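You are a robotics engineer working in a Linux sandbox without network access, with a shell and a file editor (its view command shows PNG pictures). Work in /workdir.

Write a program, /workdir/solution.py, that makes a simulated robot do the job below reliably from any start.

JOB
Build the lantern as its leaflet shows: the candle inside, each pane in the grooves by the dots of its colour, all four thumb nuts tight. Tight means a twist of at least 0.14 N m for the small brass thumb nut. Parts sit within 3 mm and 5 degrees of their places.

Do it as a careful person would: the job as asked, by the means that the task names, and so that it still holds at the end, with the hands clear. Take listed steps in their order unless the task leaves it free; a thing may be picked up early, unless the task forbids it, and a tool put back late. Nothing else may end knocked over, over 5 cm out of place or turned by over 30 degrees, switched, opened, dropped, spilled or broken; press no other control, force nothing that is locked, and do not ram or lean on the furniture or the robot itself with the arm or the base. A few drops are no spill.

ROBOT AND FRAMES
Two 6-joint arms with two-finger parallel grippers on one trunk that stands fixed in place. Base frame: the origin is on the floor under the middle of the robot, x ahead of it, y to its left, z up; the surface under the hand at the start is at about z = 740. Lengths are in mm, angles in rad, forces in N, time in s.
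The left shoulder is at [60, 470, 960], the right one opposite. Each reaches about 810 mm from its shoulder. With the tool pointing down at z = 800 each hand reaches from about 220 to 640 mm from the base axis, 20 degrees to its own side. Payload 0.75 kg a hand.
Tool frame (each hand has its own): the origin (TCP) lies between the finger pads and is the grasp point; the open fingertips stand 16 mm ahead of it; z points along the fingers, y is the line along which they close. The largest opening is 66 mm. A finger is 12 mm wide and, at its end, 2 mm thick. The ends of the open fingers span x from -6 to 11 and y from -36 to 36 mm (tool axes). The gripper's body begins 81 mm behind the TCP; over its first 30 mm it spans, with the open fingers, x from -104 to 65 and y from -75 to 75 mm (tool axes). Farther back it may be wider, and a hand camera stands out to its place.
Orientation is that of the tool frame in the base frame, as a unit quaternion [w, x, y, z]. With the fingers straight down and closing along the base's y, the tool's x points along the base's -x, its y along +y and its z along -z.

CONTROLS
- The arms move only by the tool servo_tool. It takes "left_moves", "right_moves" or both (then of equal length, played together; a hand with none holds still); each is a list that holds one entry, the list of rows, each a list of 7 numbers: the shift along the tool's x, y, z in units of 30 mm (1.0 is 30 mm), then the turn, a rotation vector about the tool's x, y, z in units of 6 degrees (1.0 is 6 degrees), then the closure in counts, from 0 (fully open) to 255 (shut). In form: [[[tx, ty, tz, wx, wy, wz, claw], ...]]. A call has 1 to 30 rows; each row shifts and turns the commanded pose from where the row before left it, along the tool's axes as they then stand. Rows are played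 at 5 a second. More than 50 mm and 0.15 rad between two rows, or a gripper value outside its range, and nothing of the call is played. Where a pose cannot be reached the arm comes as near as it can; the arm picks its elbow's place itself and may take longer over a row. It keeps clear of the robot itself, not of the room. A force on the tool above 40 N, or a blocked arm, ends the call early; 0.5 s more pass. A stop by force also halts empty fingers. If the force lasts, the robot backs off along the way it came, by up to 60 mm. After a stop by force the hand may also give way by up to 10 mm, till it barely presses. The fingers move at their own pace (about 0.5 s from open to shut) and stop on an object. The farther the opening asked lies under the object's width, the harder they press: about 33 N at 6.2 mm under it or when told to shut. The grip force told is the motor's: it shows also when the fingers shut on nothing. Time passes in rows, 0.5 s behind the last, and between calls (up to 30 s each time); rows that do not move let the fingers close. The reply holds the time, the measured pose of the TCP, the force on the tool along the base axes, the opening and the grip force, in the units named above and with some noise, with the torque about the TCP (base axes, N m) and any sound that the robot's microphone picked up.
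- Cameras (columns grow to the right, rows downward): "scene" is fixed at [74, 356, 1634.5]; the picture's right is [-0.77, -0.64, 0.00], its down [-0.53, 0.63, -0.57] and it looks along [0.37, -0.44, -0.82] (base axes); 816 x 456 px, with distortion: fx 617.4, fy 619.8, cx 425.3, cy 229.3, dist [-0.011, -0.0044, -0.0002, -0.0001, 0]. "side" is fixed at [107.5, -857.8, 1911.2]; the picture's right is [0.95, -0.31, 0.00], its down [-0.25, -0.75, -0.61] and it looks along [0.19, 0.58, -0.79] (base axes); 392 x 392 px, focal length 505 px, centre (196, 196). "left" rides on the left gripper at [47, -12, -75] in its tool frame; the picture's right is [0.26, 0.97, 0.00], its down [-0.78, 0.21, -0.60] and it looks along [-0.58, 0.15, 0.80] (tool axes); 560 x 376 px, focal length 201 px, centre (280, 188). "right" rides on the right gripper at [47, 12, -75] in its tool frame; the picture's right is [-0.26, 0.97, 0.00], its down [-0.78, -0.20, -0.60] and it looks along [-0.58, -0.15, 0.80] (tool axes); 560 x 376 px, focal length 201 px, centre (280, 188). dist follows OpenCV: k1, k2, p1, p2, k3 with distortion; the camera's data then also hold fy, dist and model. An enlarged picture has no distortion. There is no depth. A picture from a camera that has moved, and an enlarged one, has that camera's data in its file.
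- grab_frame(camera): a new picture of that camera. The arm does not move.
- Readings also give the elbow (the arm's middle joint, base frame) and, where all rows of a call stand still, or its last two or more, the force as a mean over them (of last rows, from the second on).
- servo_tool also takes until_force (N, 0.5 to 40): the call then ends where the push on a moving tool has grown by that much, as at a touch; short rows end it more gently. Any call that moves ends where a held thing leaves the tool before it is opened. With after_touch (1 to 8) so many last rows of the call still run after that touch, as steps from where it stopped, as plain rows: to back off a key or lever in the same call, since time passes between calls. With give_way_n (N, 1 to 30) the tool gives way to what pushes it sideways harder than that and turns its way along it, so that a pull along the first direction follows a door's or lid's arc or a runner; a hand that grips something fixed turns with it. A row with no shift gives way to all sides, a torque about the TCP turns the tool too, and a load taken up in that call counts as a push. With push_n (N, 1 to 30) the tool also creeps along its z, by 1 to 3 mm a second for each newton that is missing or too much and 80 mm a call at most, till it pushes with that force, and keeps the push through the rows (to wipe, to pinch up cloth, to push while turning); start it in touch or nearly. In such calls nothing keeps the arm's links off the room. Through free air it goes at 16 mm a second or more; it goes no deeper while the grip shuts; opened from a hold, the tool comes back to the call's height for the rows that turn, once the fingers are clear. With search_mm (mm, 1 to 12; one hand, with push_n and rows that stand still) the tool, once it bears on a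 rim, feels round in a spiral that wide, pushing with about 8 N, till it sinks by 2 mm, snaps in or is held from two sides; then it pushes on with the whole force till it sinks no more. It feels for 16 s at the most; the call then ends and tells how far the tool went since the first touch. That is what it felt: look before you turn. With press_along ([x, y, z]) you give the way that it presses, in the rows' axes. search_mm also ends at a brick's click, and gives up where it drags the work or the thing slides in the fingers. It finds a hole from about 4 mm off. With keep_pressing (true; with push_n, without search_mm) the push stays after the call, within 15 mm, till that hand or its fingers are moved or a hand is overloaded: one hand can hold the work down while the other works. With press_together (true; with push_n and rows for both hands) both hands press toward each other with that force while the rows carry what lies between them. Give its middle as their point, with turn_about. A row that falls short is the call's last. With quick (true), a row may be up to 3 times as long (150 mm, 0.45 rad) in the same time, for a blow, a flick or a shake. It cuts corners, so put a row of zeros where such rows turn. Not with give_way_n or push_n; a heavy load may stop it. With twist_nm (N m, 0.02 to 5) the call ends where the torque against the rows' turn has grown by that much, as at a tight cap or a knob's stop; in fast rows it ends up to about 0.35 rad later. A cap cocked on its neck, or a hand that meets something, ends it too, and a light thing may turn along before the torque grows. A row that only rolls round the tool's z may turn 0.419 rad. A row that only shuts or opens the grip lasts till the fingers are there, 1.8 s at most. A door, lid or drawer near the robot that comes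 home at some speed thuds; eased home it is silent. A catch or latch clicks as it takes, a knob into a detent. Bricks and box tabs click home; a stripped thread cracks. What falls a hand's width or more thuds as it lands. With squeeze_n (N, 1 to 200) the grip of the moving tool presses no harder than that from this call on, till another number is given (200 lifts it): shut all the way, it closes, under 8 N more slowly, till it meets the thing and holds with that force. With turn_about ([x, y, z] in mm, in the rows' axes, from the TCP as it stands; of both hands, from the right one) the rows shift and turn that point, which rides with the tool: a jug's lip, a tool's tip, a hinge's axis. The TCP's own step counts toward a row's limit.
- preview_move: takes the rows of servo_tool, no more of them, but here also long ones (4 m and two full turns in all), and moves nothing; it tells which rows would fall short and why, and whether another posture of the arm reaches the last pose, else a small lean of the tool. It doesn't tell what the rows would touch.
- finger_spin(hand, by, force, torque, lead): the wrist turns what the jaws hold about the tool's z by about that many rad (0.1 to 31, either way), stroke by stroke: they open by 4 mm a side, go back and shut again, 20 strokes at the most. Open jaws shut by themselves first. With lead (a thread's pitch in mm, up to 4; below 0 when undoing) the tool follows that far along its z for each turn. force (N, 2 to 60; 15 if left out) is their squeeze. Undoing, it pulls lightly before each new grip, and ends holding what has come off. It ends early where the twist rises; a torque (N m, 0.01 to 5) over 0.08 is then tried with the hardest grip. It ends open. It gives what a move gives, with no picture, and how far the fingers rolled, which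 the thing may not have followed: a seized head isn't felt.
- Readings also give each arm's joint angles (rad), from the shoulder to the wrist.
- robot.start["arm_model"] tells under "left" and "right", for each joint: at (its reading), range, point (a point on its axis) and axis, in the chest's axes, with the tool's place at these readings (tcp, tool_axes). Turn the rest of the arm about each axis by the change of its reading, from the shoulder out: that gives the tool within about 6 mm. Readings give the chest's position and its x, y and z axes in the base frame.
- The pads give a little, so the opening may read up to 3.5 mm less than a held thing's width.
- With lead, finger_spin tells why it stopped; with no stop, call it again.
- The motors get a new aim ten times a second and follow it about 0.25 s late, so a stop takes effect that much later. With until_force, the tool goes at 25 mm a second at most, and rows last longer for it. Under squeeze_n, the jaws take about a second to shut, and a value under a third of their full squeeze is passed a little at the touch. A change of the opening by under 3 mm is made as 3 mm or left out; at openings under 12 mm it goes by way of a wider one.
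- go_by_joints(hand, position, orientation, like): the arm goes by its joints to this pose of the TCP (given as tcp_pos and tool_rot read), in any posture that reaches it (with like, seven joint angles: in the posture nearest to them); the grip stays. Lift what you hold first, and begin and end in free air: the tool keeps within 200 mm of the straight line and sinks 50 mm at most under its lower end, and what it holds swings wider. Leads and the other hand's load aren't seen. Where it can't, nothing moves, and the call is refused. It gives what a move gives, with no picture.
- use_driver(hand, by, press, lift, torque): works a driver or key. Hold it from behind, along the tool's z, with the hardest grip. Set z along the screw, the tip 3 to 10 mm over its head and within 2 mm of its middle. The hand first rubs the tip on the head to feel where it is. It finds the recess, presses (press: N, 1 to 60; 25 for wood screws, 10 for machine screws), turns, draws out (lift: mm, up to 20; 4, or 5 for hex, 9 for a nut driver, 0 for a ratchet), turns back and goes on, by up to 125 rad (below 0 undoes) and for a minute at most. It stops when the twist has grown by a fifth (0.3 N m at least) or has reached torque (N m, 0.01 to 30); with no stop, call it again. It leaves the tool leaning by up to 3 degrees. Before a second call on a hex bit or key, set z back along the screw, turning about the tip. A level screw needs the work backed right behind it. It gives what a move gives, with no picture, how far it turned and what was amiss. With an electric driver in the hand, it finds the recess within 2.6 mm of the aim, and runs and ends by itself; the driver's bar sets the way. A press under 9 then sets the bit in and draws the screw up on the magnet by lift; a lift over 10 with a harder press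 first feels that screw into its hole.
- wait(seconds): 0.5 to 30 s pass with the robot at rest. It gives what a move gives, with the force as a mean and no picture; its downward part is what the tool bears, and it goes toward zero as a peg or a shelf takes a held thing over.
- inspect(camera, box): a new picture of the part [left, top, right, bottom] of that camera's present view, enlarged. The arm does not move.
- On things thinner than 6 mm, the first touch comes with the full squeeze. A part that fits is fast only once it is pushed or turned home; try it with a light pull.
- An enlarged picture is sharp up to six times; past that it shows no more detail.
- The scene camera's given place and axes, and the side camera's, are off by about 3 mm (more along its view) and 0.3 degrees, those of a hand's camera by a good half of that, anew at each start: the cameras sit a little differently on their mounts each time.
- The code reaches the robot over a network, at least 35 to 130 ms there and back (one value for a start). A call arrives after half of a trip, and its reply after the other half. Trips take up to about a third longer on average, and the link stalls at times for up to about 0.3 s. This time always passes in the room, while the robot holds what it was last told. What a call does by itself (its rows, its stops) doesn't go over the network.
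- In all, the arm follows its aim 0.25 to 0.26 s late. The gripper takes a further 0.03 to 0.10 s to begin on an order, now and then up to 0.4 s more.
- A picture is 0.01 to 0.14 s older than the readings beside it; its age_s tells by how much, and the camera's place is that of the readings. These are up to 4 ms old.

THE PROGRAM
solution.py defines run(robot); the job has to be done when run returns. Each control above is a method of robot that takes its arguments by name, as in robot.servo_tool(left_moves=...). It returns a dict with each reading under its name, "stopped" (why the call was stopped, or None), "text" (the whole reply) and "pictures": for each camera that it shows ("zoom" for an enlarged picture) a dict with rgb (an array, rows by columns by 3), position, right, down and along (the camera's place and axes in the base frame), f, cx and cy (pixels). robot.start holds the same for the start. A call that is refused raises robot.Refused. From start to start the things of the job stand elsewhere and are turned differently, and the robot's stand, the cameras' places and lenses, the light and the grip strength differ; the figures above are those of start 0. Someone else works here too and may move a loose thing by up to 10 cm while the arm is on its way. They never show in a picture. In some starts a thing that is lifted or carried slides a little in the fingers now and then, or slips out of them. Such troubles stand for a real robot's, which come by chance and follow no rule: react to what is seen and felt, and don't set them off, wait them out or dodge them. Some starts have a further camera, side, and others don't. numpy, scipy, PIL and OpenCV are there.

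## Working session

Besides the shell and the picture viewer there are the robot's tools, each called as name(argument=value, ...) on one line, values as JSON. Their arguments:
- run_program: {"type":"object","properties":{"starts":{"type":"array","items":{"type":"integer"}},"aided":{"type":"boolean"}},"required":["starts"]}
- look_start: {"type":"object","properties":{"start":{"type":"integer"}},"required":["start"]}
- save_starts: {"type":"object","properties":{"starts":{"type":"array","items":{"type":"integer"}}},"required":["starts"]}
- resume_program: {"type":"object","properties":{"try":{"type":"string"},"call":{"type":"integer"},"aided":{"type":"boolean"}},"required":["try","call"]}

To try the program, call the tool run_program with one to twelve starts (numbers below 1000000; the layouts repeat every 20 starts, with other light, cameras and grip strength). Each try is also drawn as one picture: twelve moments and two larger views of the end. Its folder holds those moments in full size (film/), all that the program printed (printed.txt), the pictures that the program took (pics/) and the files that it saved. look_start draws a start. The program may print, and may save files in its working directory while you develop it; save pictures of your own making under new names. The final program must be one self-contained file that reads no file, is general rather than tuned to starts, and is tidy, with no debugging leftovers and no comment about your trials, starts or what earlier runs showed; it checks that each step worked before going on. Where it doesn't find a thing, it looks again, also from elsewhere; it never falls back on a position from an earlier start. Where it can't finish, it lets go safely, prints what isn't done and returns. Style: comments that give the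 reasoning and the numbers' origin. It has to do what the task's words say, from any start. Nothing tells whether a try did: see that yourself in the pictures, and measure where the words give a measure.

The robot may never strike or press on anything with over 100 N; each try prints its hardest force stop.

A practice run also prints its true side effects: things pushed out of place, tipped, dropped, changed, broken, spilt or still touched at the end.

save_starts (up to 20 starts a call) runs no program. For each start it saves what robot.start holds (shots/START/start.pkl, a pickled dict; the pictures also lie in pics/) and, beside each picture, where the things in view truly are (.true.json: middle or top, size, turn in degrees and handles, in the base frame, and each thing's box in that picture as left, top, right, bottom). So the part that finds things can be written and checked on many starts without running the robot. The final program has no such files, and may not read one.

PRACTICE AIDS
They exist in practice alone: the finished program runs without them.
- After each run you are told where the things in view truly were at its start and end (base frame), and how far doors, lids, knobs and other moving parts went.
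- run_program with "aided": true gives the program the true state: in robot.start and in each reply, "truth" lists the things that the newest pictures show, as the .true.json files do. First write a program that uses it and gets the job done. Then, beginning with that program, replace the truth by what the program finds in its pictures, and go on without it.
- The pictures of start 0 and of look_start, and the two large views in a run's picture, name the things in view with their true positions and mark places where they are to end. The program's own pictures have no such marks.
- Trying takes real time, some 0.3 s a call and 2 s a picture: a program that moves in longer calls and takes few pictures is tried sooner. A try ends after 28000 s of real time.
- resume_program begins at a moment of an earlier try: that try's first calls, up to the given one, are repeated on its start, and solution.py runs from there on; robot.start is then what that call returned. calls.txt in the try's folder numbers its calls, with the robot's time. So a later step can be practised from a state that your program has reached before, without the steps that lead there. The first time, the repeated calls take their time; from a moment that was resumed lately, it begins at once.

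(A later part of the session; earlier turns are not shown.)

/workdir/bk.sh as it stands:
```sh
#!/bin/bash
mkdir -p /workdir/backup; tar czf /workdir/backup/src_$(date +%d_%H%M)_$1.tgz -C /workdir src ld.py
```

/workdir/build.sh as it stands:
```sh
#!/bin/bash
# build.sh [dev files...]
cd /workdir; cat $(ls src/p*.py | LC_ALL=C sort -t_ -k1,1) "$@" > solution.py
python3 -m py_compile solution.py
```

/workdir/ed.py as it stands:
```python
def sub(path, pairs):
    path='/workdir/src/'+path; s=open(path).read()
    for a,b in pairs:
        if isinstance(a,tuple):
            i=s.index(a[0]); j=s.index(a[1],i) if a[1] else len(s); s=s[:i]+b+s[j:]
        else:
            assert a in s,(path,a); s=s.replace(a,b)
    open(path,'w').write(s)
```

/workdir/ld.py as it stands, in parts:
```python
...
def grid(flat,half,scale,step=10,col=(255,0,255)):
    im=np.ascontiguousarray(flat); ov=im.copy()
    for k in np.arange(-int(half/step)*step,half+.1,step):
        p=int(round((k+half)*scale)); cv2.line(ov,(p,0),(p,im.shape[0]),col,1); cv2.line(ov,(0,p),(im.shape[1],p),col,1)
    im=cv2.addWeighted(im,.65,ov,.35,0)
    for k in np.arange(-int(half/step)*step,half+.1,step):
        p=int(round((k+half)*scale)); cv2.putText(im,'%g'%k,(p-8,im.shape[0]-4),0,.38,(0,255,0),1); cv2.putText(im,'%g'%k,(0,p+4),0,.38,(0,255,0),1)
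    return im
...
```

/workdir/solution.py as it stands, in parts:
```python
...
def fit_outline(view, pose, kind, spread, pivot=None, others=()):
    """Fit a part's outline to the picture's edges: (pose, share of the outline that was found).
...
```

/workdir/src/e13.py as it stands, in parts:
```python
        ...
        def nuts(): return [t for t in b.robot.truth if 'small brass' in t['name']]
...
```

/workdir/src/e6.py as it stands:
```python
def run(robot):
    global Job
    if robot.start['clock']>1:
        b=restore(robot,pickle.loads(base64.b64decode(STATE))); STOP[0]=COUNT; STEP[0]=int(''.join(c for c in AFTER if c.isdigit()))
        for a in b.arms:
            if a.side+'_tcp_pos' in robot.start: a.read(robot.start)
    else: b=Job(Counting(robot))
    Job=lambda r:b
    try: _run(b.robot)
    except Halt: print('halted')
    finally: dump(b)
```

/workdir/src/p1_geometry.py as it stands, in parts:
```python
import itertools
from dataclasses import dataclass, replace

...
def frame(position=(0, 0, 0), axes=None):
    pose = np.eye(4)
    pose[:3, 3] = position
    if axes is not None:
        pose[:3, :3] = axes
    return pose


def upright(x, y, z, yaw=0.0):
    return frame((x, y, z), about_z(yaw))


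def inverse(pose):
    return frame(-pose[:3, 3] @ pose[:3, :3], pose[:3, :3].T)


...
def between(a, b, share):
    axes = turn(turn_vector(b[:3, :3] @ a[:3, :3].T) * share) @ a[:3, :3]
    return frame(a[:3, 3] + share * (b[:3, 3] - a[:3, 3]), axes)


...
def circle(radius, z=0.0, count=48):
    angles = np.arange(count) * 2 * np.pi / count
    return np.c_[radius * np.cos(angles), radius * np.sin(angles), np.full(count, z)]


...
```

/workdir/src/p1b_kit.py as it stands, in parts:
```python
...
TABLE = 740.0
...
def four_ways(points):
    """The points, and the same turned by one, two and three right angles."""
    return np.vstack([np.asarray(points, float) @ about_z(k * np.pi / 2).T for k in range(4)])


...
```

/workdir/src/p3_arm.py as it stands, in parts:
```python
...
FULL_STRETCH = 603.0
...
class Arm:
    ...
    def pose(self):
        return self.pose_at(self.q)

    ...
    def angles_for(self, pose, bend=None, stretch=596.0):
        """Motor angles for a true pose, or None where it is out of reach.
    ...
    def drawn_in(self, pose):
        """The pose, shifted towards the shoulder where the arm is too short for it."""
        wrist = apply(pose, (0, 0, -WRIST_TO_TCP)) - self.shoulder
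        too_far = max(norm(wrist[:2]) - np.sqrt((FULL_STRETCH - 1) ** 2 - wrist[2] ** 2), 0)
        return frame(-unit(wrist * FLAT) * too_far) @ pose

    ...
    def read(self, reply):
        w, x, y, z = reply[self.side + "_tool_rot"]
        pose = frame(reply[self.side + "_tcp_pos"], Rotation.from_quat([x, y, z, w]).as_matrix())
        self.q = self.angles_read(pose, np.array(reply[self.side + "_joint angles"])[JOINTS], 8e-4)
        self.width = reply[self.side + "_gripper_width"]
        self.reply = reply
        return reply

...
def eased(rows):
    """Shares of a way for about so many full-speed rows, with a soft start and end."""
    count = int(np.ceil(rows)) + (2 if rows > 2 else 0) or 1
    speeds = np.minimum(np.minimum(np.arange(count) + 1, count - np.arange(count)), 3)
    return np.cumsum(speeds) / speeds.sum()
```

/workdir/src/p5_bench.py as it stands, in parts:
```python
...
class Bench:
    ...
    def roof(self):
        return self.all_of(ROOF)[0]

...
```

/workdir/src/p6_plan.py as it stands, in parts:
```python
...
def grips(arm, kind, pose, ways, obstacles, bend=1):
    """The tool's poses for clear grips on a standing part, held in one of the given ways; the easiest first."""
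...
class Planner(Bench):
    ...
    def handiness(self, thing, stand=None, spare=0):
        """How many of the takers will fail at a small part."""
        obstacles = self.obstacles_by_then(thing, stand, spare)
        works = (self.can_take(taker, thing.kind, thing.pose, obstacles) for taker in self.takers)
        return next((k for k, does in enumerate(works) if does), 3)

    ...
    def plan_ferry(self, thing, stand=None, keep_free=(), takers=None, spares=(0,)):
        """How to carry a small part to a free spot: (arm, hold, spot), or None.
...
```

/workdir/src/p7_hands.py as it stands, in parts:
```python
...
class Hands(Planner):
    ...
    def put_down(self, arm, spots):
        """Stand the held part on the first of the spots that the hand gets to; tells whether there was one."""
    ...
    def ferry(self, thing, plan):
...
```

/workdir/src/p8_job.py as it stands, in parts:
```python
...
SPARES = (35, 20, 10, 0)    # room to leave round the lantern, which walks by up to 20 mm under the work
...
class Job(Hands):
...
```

```bash
cd /workdir && awk 'length>120 {print FILENAME": "FNR": "$0}' src/p*.py; cat src/p3_arm.py | sed -n 1,337p
```

```text
src/p1b_kit.py: 118:           ("no brown", four_ways([(15, 9, 112), (15, -9, 112)])), ("no brown", four_ways([(17, 12, 21), (17, -12, 21)]))])
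src/p3_arm.py: 243:         path = [self.angles_for(self.drawn_in(between(start, goal, share)), None, FULL_STRETCH) for share in eased(rows)]
src/p5_bench.py: 212:         """Look at a new find from closer by; tells whether it is there. Patterns on the floor shift with the viewpoint."""
src/p5_bench.py: 246:         """Whether a find is not known yet, and at the right height for its place: a nut may lie on the base or the roof."""
src/p6_plan.py: 44:     obstacles = [(solid, at) for solid, at in obstacles if at[2, 3] + solid.top > pose[2, 3] + 1]  # not what it stands on
src/p6_plan.py: 192:         return [upright(x, y, TABLE if kind.holder else kind.level) for x, y, _ in grid[usable][np.argsort(cost[usable])]]
src/p7_hands.py: 158:             return fit_outline(view, thing.pose, kind, (0.7, 0.7, 2.5, 0, 0, 0), others=self.obstacles([thing]))[1] > 0.4
src/p7_hands.py: 238:         tools = (tool for spot in spots for tool in grips(arm, thing.kind, spot, [inverse(thing.held)], obstacles, bend))
src/p7_hands.py: 269:         if not self.put_down(arm, [spot, *(frame(shift) @ spot for radius in (4, 8) for shift in circle(radius, 0, 8))]):
src/p7_hands.py: 489:         """Help weak fingers: while their tips press the roof down with about 12 N, the nut turns 10 to 25 degrees on."""
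src/p8_job.py: 81:             if self.handiness(thing, stand, 18) == 3 and (plan := self.plan_ferry(thing, stand, swept, spares=SPARES[:2])):
# ----------------------------------------------------------------------------
# The arms
# ----------------------------------------------------------------------------

JOINTS = [0, 1, 3, 4, 5, 6]     # the readings list a third joint that never moves
FULL_OPENING = 66.0
WRIST_TO_TCP = 200.0
FULL_STRETCH = 603.0
# A joint that has slid stops this far off its aim (reading less aim), first
# when it turned forwards, then backwards. These are only starting values; each
# arm learns its own. The shoulder's are for a wrist 450 mm out.
USUAL_LAG = np.array([[-4, 1, -2, -3, -3, -5], [4, 41, 12, 3, 3, 5]]) * 1e-3
# A sticking joint lands about this far from where it is sent.
LANDING_SCATTER = np.array([1.2, 3.0, 2.5, 3.5, 3.5, 3.5]) * 1e-3
JOINT_SETS = [list(s) for n in range(1, 7) for s in itertools.combinations(range(6), n)]


class Arm:
    """One arm: its calibrated model, and moves that allow for its friction.

    q holds the motors' angles as read, aim those last ordered. The true pose
    follows from q, the joints' zero errors and how the shoulder sits on the trunk.
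    """

    def __init__(self, robot, side):
        self.robot, self.side = robot, side
        self.sign = 1 if side == "left" else -1
        model = robot.start["arm_model"][side]
        chest = np.array(robot.start["chest position"]).round()
        self.rest = np.array(model["at"])[JOINTS]
        self.limits = np.array(model["range"])[JOINTS]
        self.pivots = np.array(model["point"])[JOINTS] + chest
        self.axes = unit(np.array(model["axis"])[JOINTS])
        axes = Rotation.from_matrix(np.array(model["tool_axes"]).T).as_matrix()
        self.rest_pose = frame(np.array(model["tcp"]) + chest, axes)
        self.given_mount = inverse(self.rest_pose) @ camera_pose(robot.start["pictures"][side])
        self.errors = np.zeros(18)  # six each for the joints' zeros, the shoulder and the camera's mount
        self.lag, self.far_lag = USUAL_LAG.copy(), USUAL_LAG.copy()
        self.q = self.rest.copy()
        self.aim, self.aim_known = self.rest.copy(), False
        self.opening = FULL_OPENING
        self.thing = None           # what it holds
        self.read(robot.start)

    # --- model ---

    def chain(self, q):
        """The tool's pose by the maker's model, and its Jacobian."""
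        pose, axes, pivots = np.eye(4), [], []
        for axis, pivot, angle in zip(self.axes, self.pivots, q - self.rest):
            axes.append(pose[:3, :3] @ axis)
            pivots.append(apply(pose, pivot))
            rotation = turn(axis * angle)
            pose = pose @ frame(pivot - rotation @ pivot, rotation)
        pose = pose @ self.rest_pose
        return pose, np.vstack([np.cross(axes, pose[:3, 3] - np.array(pivots)).T, np.array(axes).T])

    @property
    def seat(self):
        return nudged(frame(self.pivots[1]), self.errors[6:12]) @ frame(-self.pivots[1])

    def pose_at(self, q):
        return self.seat @ self.chain(q + self.errors[:6])[0]

    @property
    def pose(self):
        return self.pose_at(self.q)

    @property
    def mount(self):
        return nudged(self.given_mount, self.errors[12:])

    @property
    def shoulder(self):
        return self.pivots[1] + self.errors[6:9]

    def angles_for(self, pose, bend=None, stretch=596.0):
        """Motor angles for a true pose, or None where it is out of reach.

        bend is the sign of the wrist's pitch. The stretched arm is 606 mm
        long from shoulder to wrist; close to that it can't be steered. Within
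        120 mm of the waist's axis the wrist would meet the arm's own foot.
        Plans ask for less stretch than moves, and get more room at the other limits too.
        """
        bend = bend or np.sign(self.q[4])
        shoulder, elbow, wrist = self.pivots[1], self.pivots[2], self.pivots[4]
        change = inverse(self.seat) @ pose @ inverse(self.rest_pose)
        goal = apply(change, wrist) - shoulder
        upper, fore = elbow - shoulder, wrist - elbow
        if norm(goal) > stretch or norm(goal[:2]) < 120:
            return None
        d = np.zeros(6)
        d[0] = angle_about(self.axes[0], wrist - shoulder, goal)
        cosine = (goal @ goal - upper @ upper - fore @ fore) / (2 * norm(upper) * norm(fore))
        d[2] = np.arccos(cosine) - angle_about(self.axes[2], upper, fore)
        swing, fold = turn(self.axes[0] * d[0]), turn(self.axes[2] * d[2])
        d[1] = angle_about(self.axes[1], upper + fold @ fore, swing.T @ goal)
        left_over = (swing @ turn(self.axes[1] * d[1]) @ fold).T @ change[:3, :3]
        roll, pitch, spin = self.axes[3:]
        along = left_over @ spin
        d[4] = (bend * np.arccos(np.clip(roll @ along, -1, 1))
                - angle_about(pitch, roll, spin))
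        d[3] = angle_about(roll, turn(pitch * d[4]) @ spin, along)
        d[5] = turn_vector((turn(roll * d[3]) @ turn(pitch * d[4])).T @ left_over) @ spin
        q = wrapped(self.rest + d - self.errors[:6])
        room, gap = (0.12, 7) if stretch < FULL_STRETCH else (0.05, 0)
        inside = (q > self.limits[:, 0] + room) & (q < self.limits[:, 1] - room)
        # With a straight wrist the two roll joints line up and can't be told apart.
        return q if inside.all() and abs(q[4]) > 0.2 and self.gap_to_trunk(q, pose) > gap else None

    def gap_to_trunk(self, q, pose):
        """How near the hand is to the robot's own stand: truly, or as the uncalibrated robot reckons."""
        if pose[0, 3] > 450 or pose[2, 3] > 1000:
            return np.inf
        points = np.vstack([apply(pose, HAND_POINTS), apply(self.chain(q)[0], HAND_POINTS)])
        points = points[points[:, 0] < 190]
        return min(solid.distance(points).min(initial=np.inf) for solid in TRUNK)

    def drawn_in(self, pose):
        """The pose, shifted towards the shoulder where the arm is too short for it."""
        wrist = apply(pose, (0, 0, -WRIST_TO_TCP)) - self.shoulder
        too_far = max(norm(wrist[:2]) - np.sqrt((FULL_STRETCH - 1) ** 2 - wrist[2] ** 2), 0)
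        return frame(-unit(wrist * FLAT) * too_far) @ pose

    def angles_read(self, pose, near, turn_noise):
        """Motor angles from a reported pose, which is finer than the joint readings."""
        weight = np.r_[np.full(3, 1 / 0.05), np.full(3, 1 / turn_noise)]
        q = near.copy()
        for _ in range(3):
            now, jacobian = self.chain(q)
            miss = np.r_[pose[:3, 3] - now[:3, 3], turn_vector(pose[:3, :3] @ now[:3, :3].T)]
            q += np.linalg.lstsq(np.vstack([jacobian * weight[:, None], np.eye(6) / 0.002]),
                                 np.r_[miss * weight, (near - q) / 0.002], rcond=None)[0]
        return q

    # --- talking to the robot ---

    def read(self, reply):
        w, x, y, z = reply[self.side + "_tool_rot"]
        pose = frame(reply[self.side + "_tcp_pos"], Rotation.from_quat([x, y, z, w]).as_matrix())
        self.q = self.angles_read(pose, np.array(reply[self.side + "_joint angles"])[JOINTS], 8e-4)
        self.width = reply[self.side + "_gripper_width"]
        self.reply = reply
        return reply

    def send(self, aims, **options):
        """Play motor aims, one a row, split where a step is too long for a row."""
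        rows, last = [], self.chain(self.aim)[0]
        for aim in aims:
            step = inverse(last) @ self.chain(aim)[0]
            parts = int(max(norm(step[:3, 3]) / 44, norm(turn_vector(step)) / 0.137)) + 1
            for k in range(1, parts + 1):
                pose = self.chain(self.aim + (aim - self.aim) * k / parts)[0]
                step, last = inverse(last) @ pose, pose
                rows.append(np.r_[step[:3, 3], turn_vector(step)])
            self.aim = aim
        for first in range(0, len(rows), 30):
            if stop := self.play(rows[first:first + 30], **options):
                raise Trouble(f"the {self.side} arm's move ended early: {stop}")

    def play(self, rows, **options):
        """Play rows with the present opening; tells why they were stopped, if they were."""
        closure = 255 * (1 - self.opening / FULL_OPENING)
        moves = [[float(value) for value in (*row[:3] / 30, *row[3:] / np.radians(6), closure)] for row in rows]
        stop = self.read(self.robot.servo_tool(**{self.side + "_moves": [moves]}, **options))["stopped"]
        if stop:    # the robot then aims at about where the tool is
            self.aim, self.aim_known = self.q.copy(), False
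        return stop

    def roll(self, angle, row=0.4, **options):
        """Turn the last joint alone, in rows of the given length; tells why it was stopped, if it was."""
        count = max(int(np.ceil(abs(angle) / row)), 1)
        self.aim = self.aim + np.eye(6)[5] * angle
        return self.play([np.eye(6)[5] * angle / count] * count, **options)

    def wrist_torque(self):
        """The last motor's torque, forwards. The robot gives it in the axes of its uncalibrated model."""
        return -self.chain(self.q)[0][:3, 2] @ self.reply[self.side + "_ft_torque"]

    def easy_aim(self, q):
        """The aim that neither pushes nor pulls, so that friction holds every joint where it is."""
        return q - self.lag.mean(axis=0) * self.load(q)

    def relax(self, sinking=False):
        """Take all push off the joints. During long work the shoulder creeps up unless it is close to sinking."""
        aim = self.easy_aim(self.q)
        if sinking:
            aim[1] = self.q[1] - (self.lag[0, 1] + 0.002) * self.load(self.q)[1]
        self.send([aim] * 2)

    def go_by_joints(self, q):
        """A free-air move that may change the wrist's posture; it also makes the aim known."""
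        aim = self.easy_aim(q)
        pose = self.chain(aim)[0]
        x, y, z, w = map(float, Rotation.from_matrix(pose[:3, :3]).as_quat())
        self.read(self.robot.go_by_joints(
            hand=self.side, position=[float(v) for v in pose[:3, 3]], orientation=[w, x, y, z],
            like=[float(v) for v in np.insert(aim, 2, 0)]))
        self.aim, self.aim_known = (self.q.copy(), False) if self.reply["stopped"] else (aim, True)

    # --- moves ---

    def load(self, q):
        """The shoulder's sag and friction grow with how far out the hand is."""
        out = norm((self.chain(q)[0][:3, 3] - self.pivots[1])[:2])
        return np.array([1, out / 450, 1, 1, 1, 1])

    def follow(self, path, learn=True, **options):
        """Run along motor angles, leading each joint by the lag of its direction."""
        if path is None or any(q is None for q in path):
            raise Trouble(f"the {self.side} arm can't reach that far")
        # What small steps on one spot teach is up to 15 mm off elsewhere, so long moves keep their own lags.
        far = abs(np.array(path) - self.q)[:, :3].max() > 0.25
        if far:
            self.lag = self.far_lag.copy()
        aims, aim, at = [], self.easy_aim(self.q), self.q.copy()
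        backwards, moved = np.zeros(6, int), np.zeros(6, bool)
        for q in path:
            moves = abs(q - at) > 0.002
            backwards[moves] = (q < at)[moves]
            lead = self.lag[backwards, range(6)] * self.load(q)
            moved |= moves
            at[moves] = q[moves]
            aim = np.where(moved, q - lead, aim)
            aims.append(aim)
        before = self.q
        self.send(aims, **options)
        if learn:
            self.learn(moved & (abs(self.q - before) > 0.003), backwards, 0.5)
        if far:
            self.far_lag = self.lag.copy()

    def learn(self, joints, backwards, rate):
        seen = (self.q - self.aim) / self.load(self.q)
        for j in np.flatnonzero(joints):
            self.lag[backwards[j], j] += rate * (seen[j] - self.lag[backwards[j], j])

    def move(self, goal, speed=150.0, **options):
        """Along a straight line, eased at both ends."""
        start = self.pose
        rows = max(norm(goal[:3, 3] - start[:3, 3]) / (speed / 5),
                   norm(turn_vector(goal[:3, :3] @ start[:3, :3].T)) / 0.11)
        path = [self.angles_for(self.drawn_in(between(start, goal, share)), None, FULL_STRETCH) for share in eased(rows)]
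        if not is_smooth(path) or norm((self.drawn_in(goal) - goal)[:3, 3]) > 6:
            raise Trouble(f"the {self.side} arm can't reach {goal[:3, 3].round()}")
        self.follow(path + path[-1:], **options)

    def swing(self, a, b, speed=220.0):
        """Motor angles along an even turn of all joints."""
        way = norm(self.pose_at(b)[:3, 3] - self.pose_at(a)[:3, 3])
        rows = max(way / (speed / 5), abs(b - a)[:5].max() / 0.12, abs(b - a)[5] / 0.135)
        return [a + share * (b - a) for share in eased(rows)]

    def swing_to(self, q):
        self.follow(self.swing(self.q, q) + [q])

    def column(self, pose, shift, bend, row=32):
        """Motor angles from a pose along a mostly upward shift, or None."""
        shares = [0, *eased(norm(shift) / row)] if norm(shift) > 1 else [0]
        path = [self.angles_for(self.drawn_in(frame(share * shift) @ pose), bend, FULL_STRETCH) for share in shares]
        return path if is_smooth(path) else None

    def miss(self, goal, tip):
        """How far a point riding with the tool, and the tool's turn, are from the goal."""
        pose = self.pose
        return np.r_[apply(goal, tip) - apply(pose, tip),
                     turn_vector(goal[:3, :3] @ pose[:3, :3].T)]

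    def trim(self, goal, tip=(0, 0, 0), across=1.0, height=1.5, lean_deg=0.8, yaw_deg=0.8, tries=14):
        """Bring the tip within the given tolerances of its goal; tells whether it got there.

        Every joint that is moved lands a little off, so each try moves just
        the set of joints that promises the smallest miss; friction holds the rest.
        """
        weight = 1 / np.r_[across, across, height, np.radians([lean_deg, lean_deg, yaw_deg])]
        for _ in range(tries):
            miss = self.miss(goal, tip) * weight
            if max(norm(miss[:2]), abs(miss[2]), norm(miss[3:5]), abs(miss[5])) < 1:
                return True
            pose, jacobian = self.chain(self.q + self.errors[:6])
            jacobian[:3] += np.cross(jacobian[3:].T, pose[:3, :3] @ tip).T
            jacobian *= weight[:, None]
            scatter = (norm(jacobian.T) * LANDING_SCATTER) ** 2
            options = []
            for joints in JOINT_SETS:
                columns = jacobian[:, joints]
                step = np.linalg.solve(columns.T @ columns + np.eye(len(joints)) * 50, columns.T @ miss)
                cost = norm(miss - columns @ step) ** 2 + 0.5 * scatter[joints].sum()
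                options.append((cost, joints, step))
            _, joints, step = min(options, key=lambda option: option[0])
            change = np.zeros(6)
            change[joints] = step
            self.creep(change)
        return False

    def creep(self, change):
        """One small step of some joints. One that still sticks is led harder next time."""
        moves, backwards, before = change != 0, (change < 0).astype(int), self.q
        lead = self.lag[backwards, range(6)] * self.load(self.q)
        aim = np.where(moves, self.q + change - lead, self.easy_aim(self.q))
        self.send([aim, aim])
        slid = (self.q - before) * np.sign(change) > 0.001
        self.learn(moves & slid, backwards, 0.6)
        for j in np.flatnonzero(moves & ~slid):
            self.lag[backwards[j], j] -= np.sign(change[j]) * np.clip(abs(change[j]), 0.002, 0.006)

    def set_fingers(self, opening):
        self.opening = min(opening, FULL_OPENING)
        self.send([self.aim] * 2)

    # --- camera ---

    def look(self, points=None, margin=1.15):
        """A picture from the hand, enlarged to take in the given points."""
        given = self.robot.start["pictures"][self.side]
        box = None
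        if points is not None:
            box = View(given, self.pose @ self.mount).box_round(points, margin)
        if box is None:
            picture = self.robot.grab_frame(camera=self.side)["pictures"][self.side]
        else:
            picture = self.robot.inspect(camera=self.side, box=box)["pictures"]["zoom"]
        self.q = self.angles_read(camera_pose(picture) @ inverse(self.given_mount), self.q, 1e-4)
        return View(picture, self.pose @ self.mount, self)


def is_smooth(path):
    return all(q is not None for q in path) and not (abs(np.diff(path, axis=0)) > 0.6).any()


def eased(rows):
    """Shares of a way for about so many full-speed rows, with a soft start and end."""
    count = int(np.ceil(rows)) + (2 if rows > 2 else 0) or 1
    speeds = np.minimum(np.minimum(np.arange(count) + 1, count - np.arange(count)), 3)
    return np.cumsum(speeds) / speeds.sum()
```

```bash
cd /workdir && cat > t4.py <<'EOF'
from ed import sub
sub('p1_geometry.py',[("""import itertools
from dataclasses""",'''"""Build the lantern in its leaflet's order: candle, posts, panes, roof and thumb nuts.

The arms are soft, and truly lie some millimetres and degrees from where they are read. So each is
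first calibrated on the base's painted dots, and the hand cameras then find the parts. The right hand
sets them all in with its fingers straight down, after drawing the base within reach of that; the left
one hands it what stands too far off. Before a part goes in, one camera measures both the lantern and
the part in the fingers, so that most of what is left of the arm's errors drops out.

Every step checks its own result and raises Trouble if that is amiss. Job.build then gets back to a
known state, looks for what has gone missing, and goes on from there.
"""

import itertools
from dataclasses''')])
sub('p1b_kit.py',[("""          ("no brown", four_ways([(15, 9, 112), (15, -9, 112)])), ("no brown", four_ways([(17, 12, 21), (17, -12, 21)]))])
""","""          ("no brown", four_ways([(15, 9, 112), (15, -9, 112)])),
          ("no brown", four_ways([(17, 12, 21), (17, -12, 21)]))])
""")])
sub('p3_arm.py',[("""        path = [self.angles_for(self.drawn_in(between(start, goal, share)), None, FULL_STRETCH) for share in eased(rows)]
""","""        path = [self.angles_for(self.drawn_in(between(start, goal, share)), None, FULL_STRETCH)
                for share in eased(rows)]
""")])
sub('p5_bench.py',[('''"""Look at a new find from closer by; tells whether it is there. Patterns on the floor shift with the viewpoint."""''',
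'''"""Look at a new find from closer by, as patterns on the floor shift with the view; tells if it is there."""'''),
('''"""Whether a find is not known yet, and at the right height for its place: a nut may lie on the base or the roof."""''',
'''"""Whether a find is unknown yet, and at the height of what is under it: the table, the base or the roof."""''')])
sub('p6_plan.py',[("""    obstacles = [(solid, at) for solid, at in obstacles if at[2, 3] + solid.top > pose[2, 3] + 1]  # not what it stands on
""","""    # What the part stands on is no obstacle.
    obstacles = [(solid, at) for solid, at in obstacles if at[2, 3] + solid.top > pose[2, 3] + 1]
"""),
("""        return [upright(x, y, TABLE if kind.holder else kind.level) for x, y, _ in grid[usable][np.argsort(cost[usable])]]
""","""        level = TABLE if kind.holder else kind.level
        return [upright(x, y, level) for x, y, _ in grid[usable][np.argsort(cost[usable])]]
""")])
sub('p7_hands.py',[("""            return fit_outline(view, thing.pose, kind, (0.7, 0.7, 2.5, 0, 0, 0), others=self.obstacles([thing]))[1] > 0.4
""","""            _, share = fit_outline(view, thing.pose, kind, (0.7, 0.7, 2.5, 0, 0, 0), others=self.obstacles([thing]))
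            return share > 0.4
"""),
("""        tools = (tool for spot in spots for tool in grips(arm, thing.kind, spot, [inverse(thing.held)], obstacles, bend))
        tool = next(tools, None)
""","""        ways = [inverse(thing.held)]
        tool = next((tool for spot in spots for tool in grips(arm, thing.kind, spot, ways, obstacles, bend)), None)
"""),
("""        if not self.put_down(arm, [spot, *(frame(shift) @ spot for radius in (4, 8) for shift in circle(radius, 0, 8))]):
""","""        nearby = [frame(shift) @ spot for radius in (4, 8) for shift in circle(radius, 0, 8)]
        if not self.put_down(arm, [spot, *nearby]):
"""),
('''"""Help weak fingers: while their tips press the roof down with about 12 N, the nut turns 10 to 25 degrees on."""''',
'''"""Help weak fingers: their tips press the roof down with about 12 N, which takes its rub off the nut."""''')])
sub('p8_job.py',[("""            if self.handiness(thing, stand, 18) == 3 and (plan := self.plan_ferry(thing, stand, swept, spares=SPARES[:2])):
                self.ferry(thing, plan)
""","""            if self.handiness(thing, stand, 18) == 3:
                if plan := self.plan_ferry(thing, stand, swept, spares=SPARES[:2]):
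                    self.ferry(thing, plan)
""")])
EOF
python3 t4.py; ./build.sh; awk 'length>120' solution.py | wc -l; tail -12 fk.py; (timeout 500 python3 fk.py 0 1 2 3 4 5 6 7 8 9 > o1.txt 2>&1 & timeout 500 python3 fk.py 10 11 12 13 14 15 16 17 18 19 > o2.txt 2>&1; wait); cut -c1-200 o1.txt o2.txt
```

```text
0
def dry(n,edit=None):
    b=B[0]=world(n,FJ); WORST.clear(); TIME[0]=0; COUNT[0]=0; t0=time.time(); OVER[:]=0,0
    if edit: edit(b)
    for a in b.arms: a.q=a.angles_for(b.rest_pose(a),1)
    msg='ok'; b.first_stand=b.base.pose
    try:
        while b.unfinished(): STAGE[0]=b.unfinished()[0].name if b.within_reach else 'tow'; b.advance()
        STAGE[0]='end'; b.free_hands=lambda:None; b.withdraw()
    except Exception as e: msg=f'!! {STAGE[0]} {e!r} '+' '.join(f.name for f in traceback.extract_tb(e.__traceback__)[2:])
    print(n,msg,f'tows {OVER[1]} over {OVER[0]:.0f} ferries {COUNT[0]} sim {TIME[0]:.0f} cpu {time.time()-t0:.0f}',WORST,flush=True); return b
if __name__=='__main__':
    for n in map(int,sys.argv[1:]): dry(n)
0 ok tows 1 over -28 ferries 3 sim 724 cpu 26 {}
1 ok tows 1 over -2 ferries 3 sim 728 cpu 25 {}
2 ok tows 1 over -2 ferries 5 sim 791 cpu 28 {}
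3 ok tows 1 over 3 ferries 5 sim 772 cpu 30 {'yellow pane': (2, 'r', [333.0, -142.0, 855.0]), 'red pane': (2, 'r', [292.0, -88.0, 855.0])}
4 ok tows 1 over 43 ferries 12 sim 962 cpu 109 {}
5 ok tows 1 over 2 ferries 2 sim 706 cpu 19 {}
6 ok tows 1 over -22 ferries 4 sim 749 cpu 26 {}
7 ok tows 1 over -4 ferries 6 sim 812 cpu 20 {}
8 ok tows 1 over 20 ferries 11 sim 954 cpu 48 {}
9 ok tows 2 over -3 ferries 5 sim 799 cpu 54 {}
10 ok tows 1 over 3 ferries 8 sim 889 cpu 38 {}
11 ok tows 1 over -23 ferries 4 sim 755 cpu 28 {}
12 ok tows 1 over -44 ferries 4 sim 749 cpu 27 {}
13 ok tows 1 over 6 ferries 11 sim 975 cpu 76 {}
14 ok tows 3 over 24 ferries 8 sim 921 cpu 38 {}
15 ok tows 1 over 14 ferries 8 sim 889 cpu 45 {'tow': (3, 'l', [255.0, 123.0, 760.0]), 'yellow pane': (2, 'r', [277.0, -1.0, 855.0])}
16 ok tows 1 over 23 ferries 5 sim 815 cpu 23 {}
17 ok tows 1 over 5 ferries 9 sim 877 cpu 35 {}
18 ok tows 1 over 1 ferries 8 sim 855 cpu 65 {}
19 ok tows 1 over -2 ferries 9 sim 911 cpu 41 {}
```

```bash
cd /workdir && cat > t4.py <<'EOF'
from ed import sub
sub('p7_hands.py',[('''"""Help weak fingers: their tips press the roof down with about 12 N, which takes its rub off the nut."""''',
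'''"""Help weak fingers: a nut turns farther while their tips press the roof down, here with about 12 N."""''')])
EOF
python3 t4.py; ./build.sh src/dev.py src/e6.py; ./bk.sh ctx13_b
```

```text
(no output)
```

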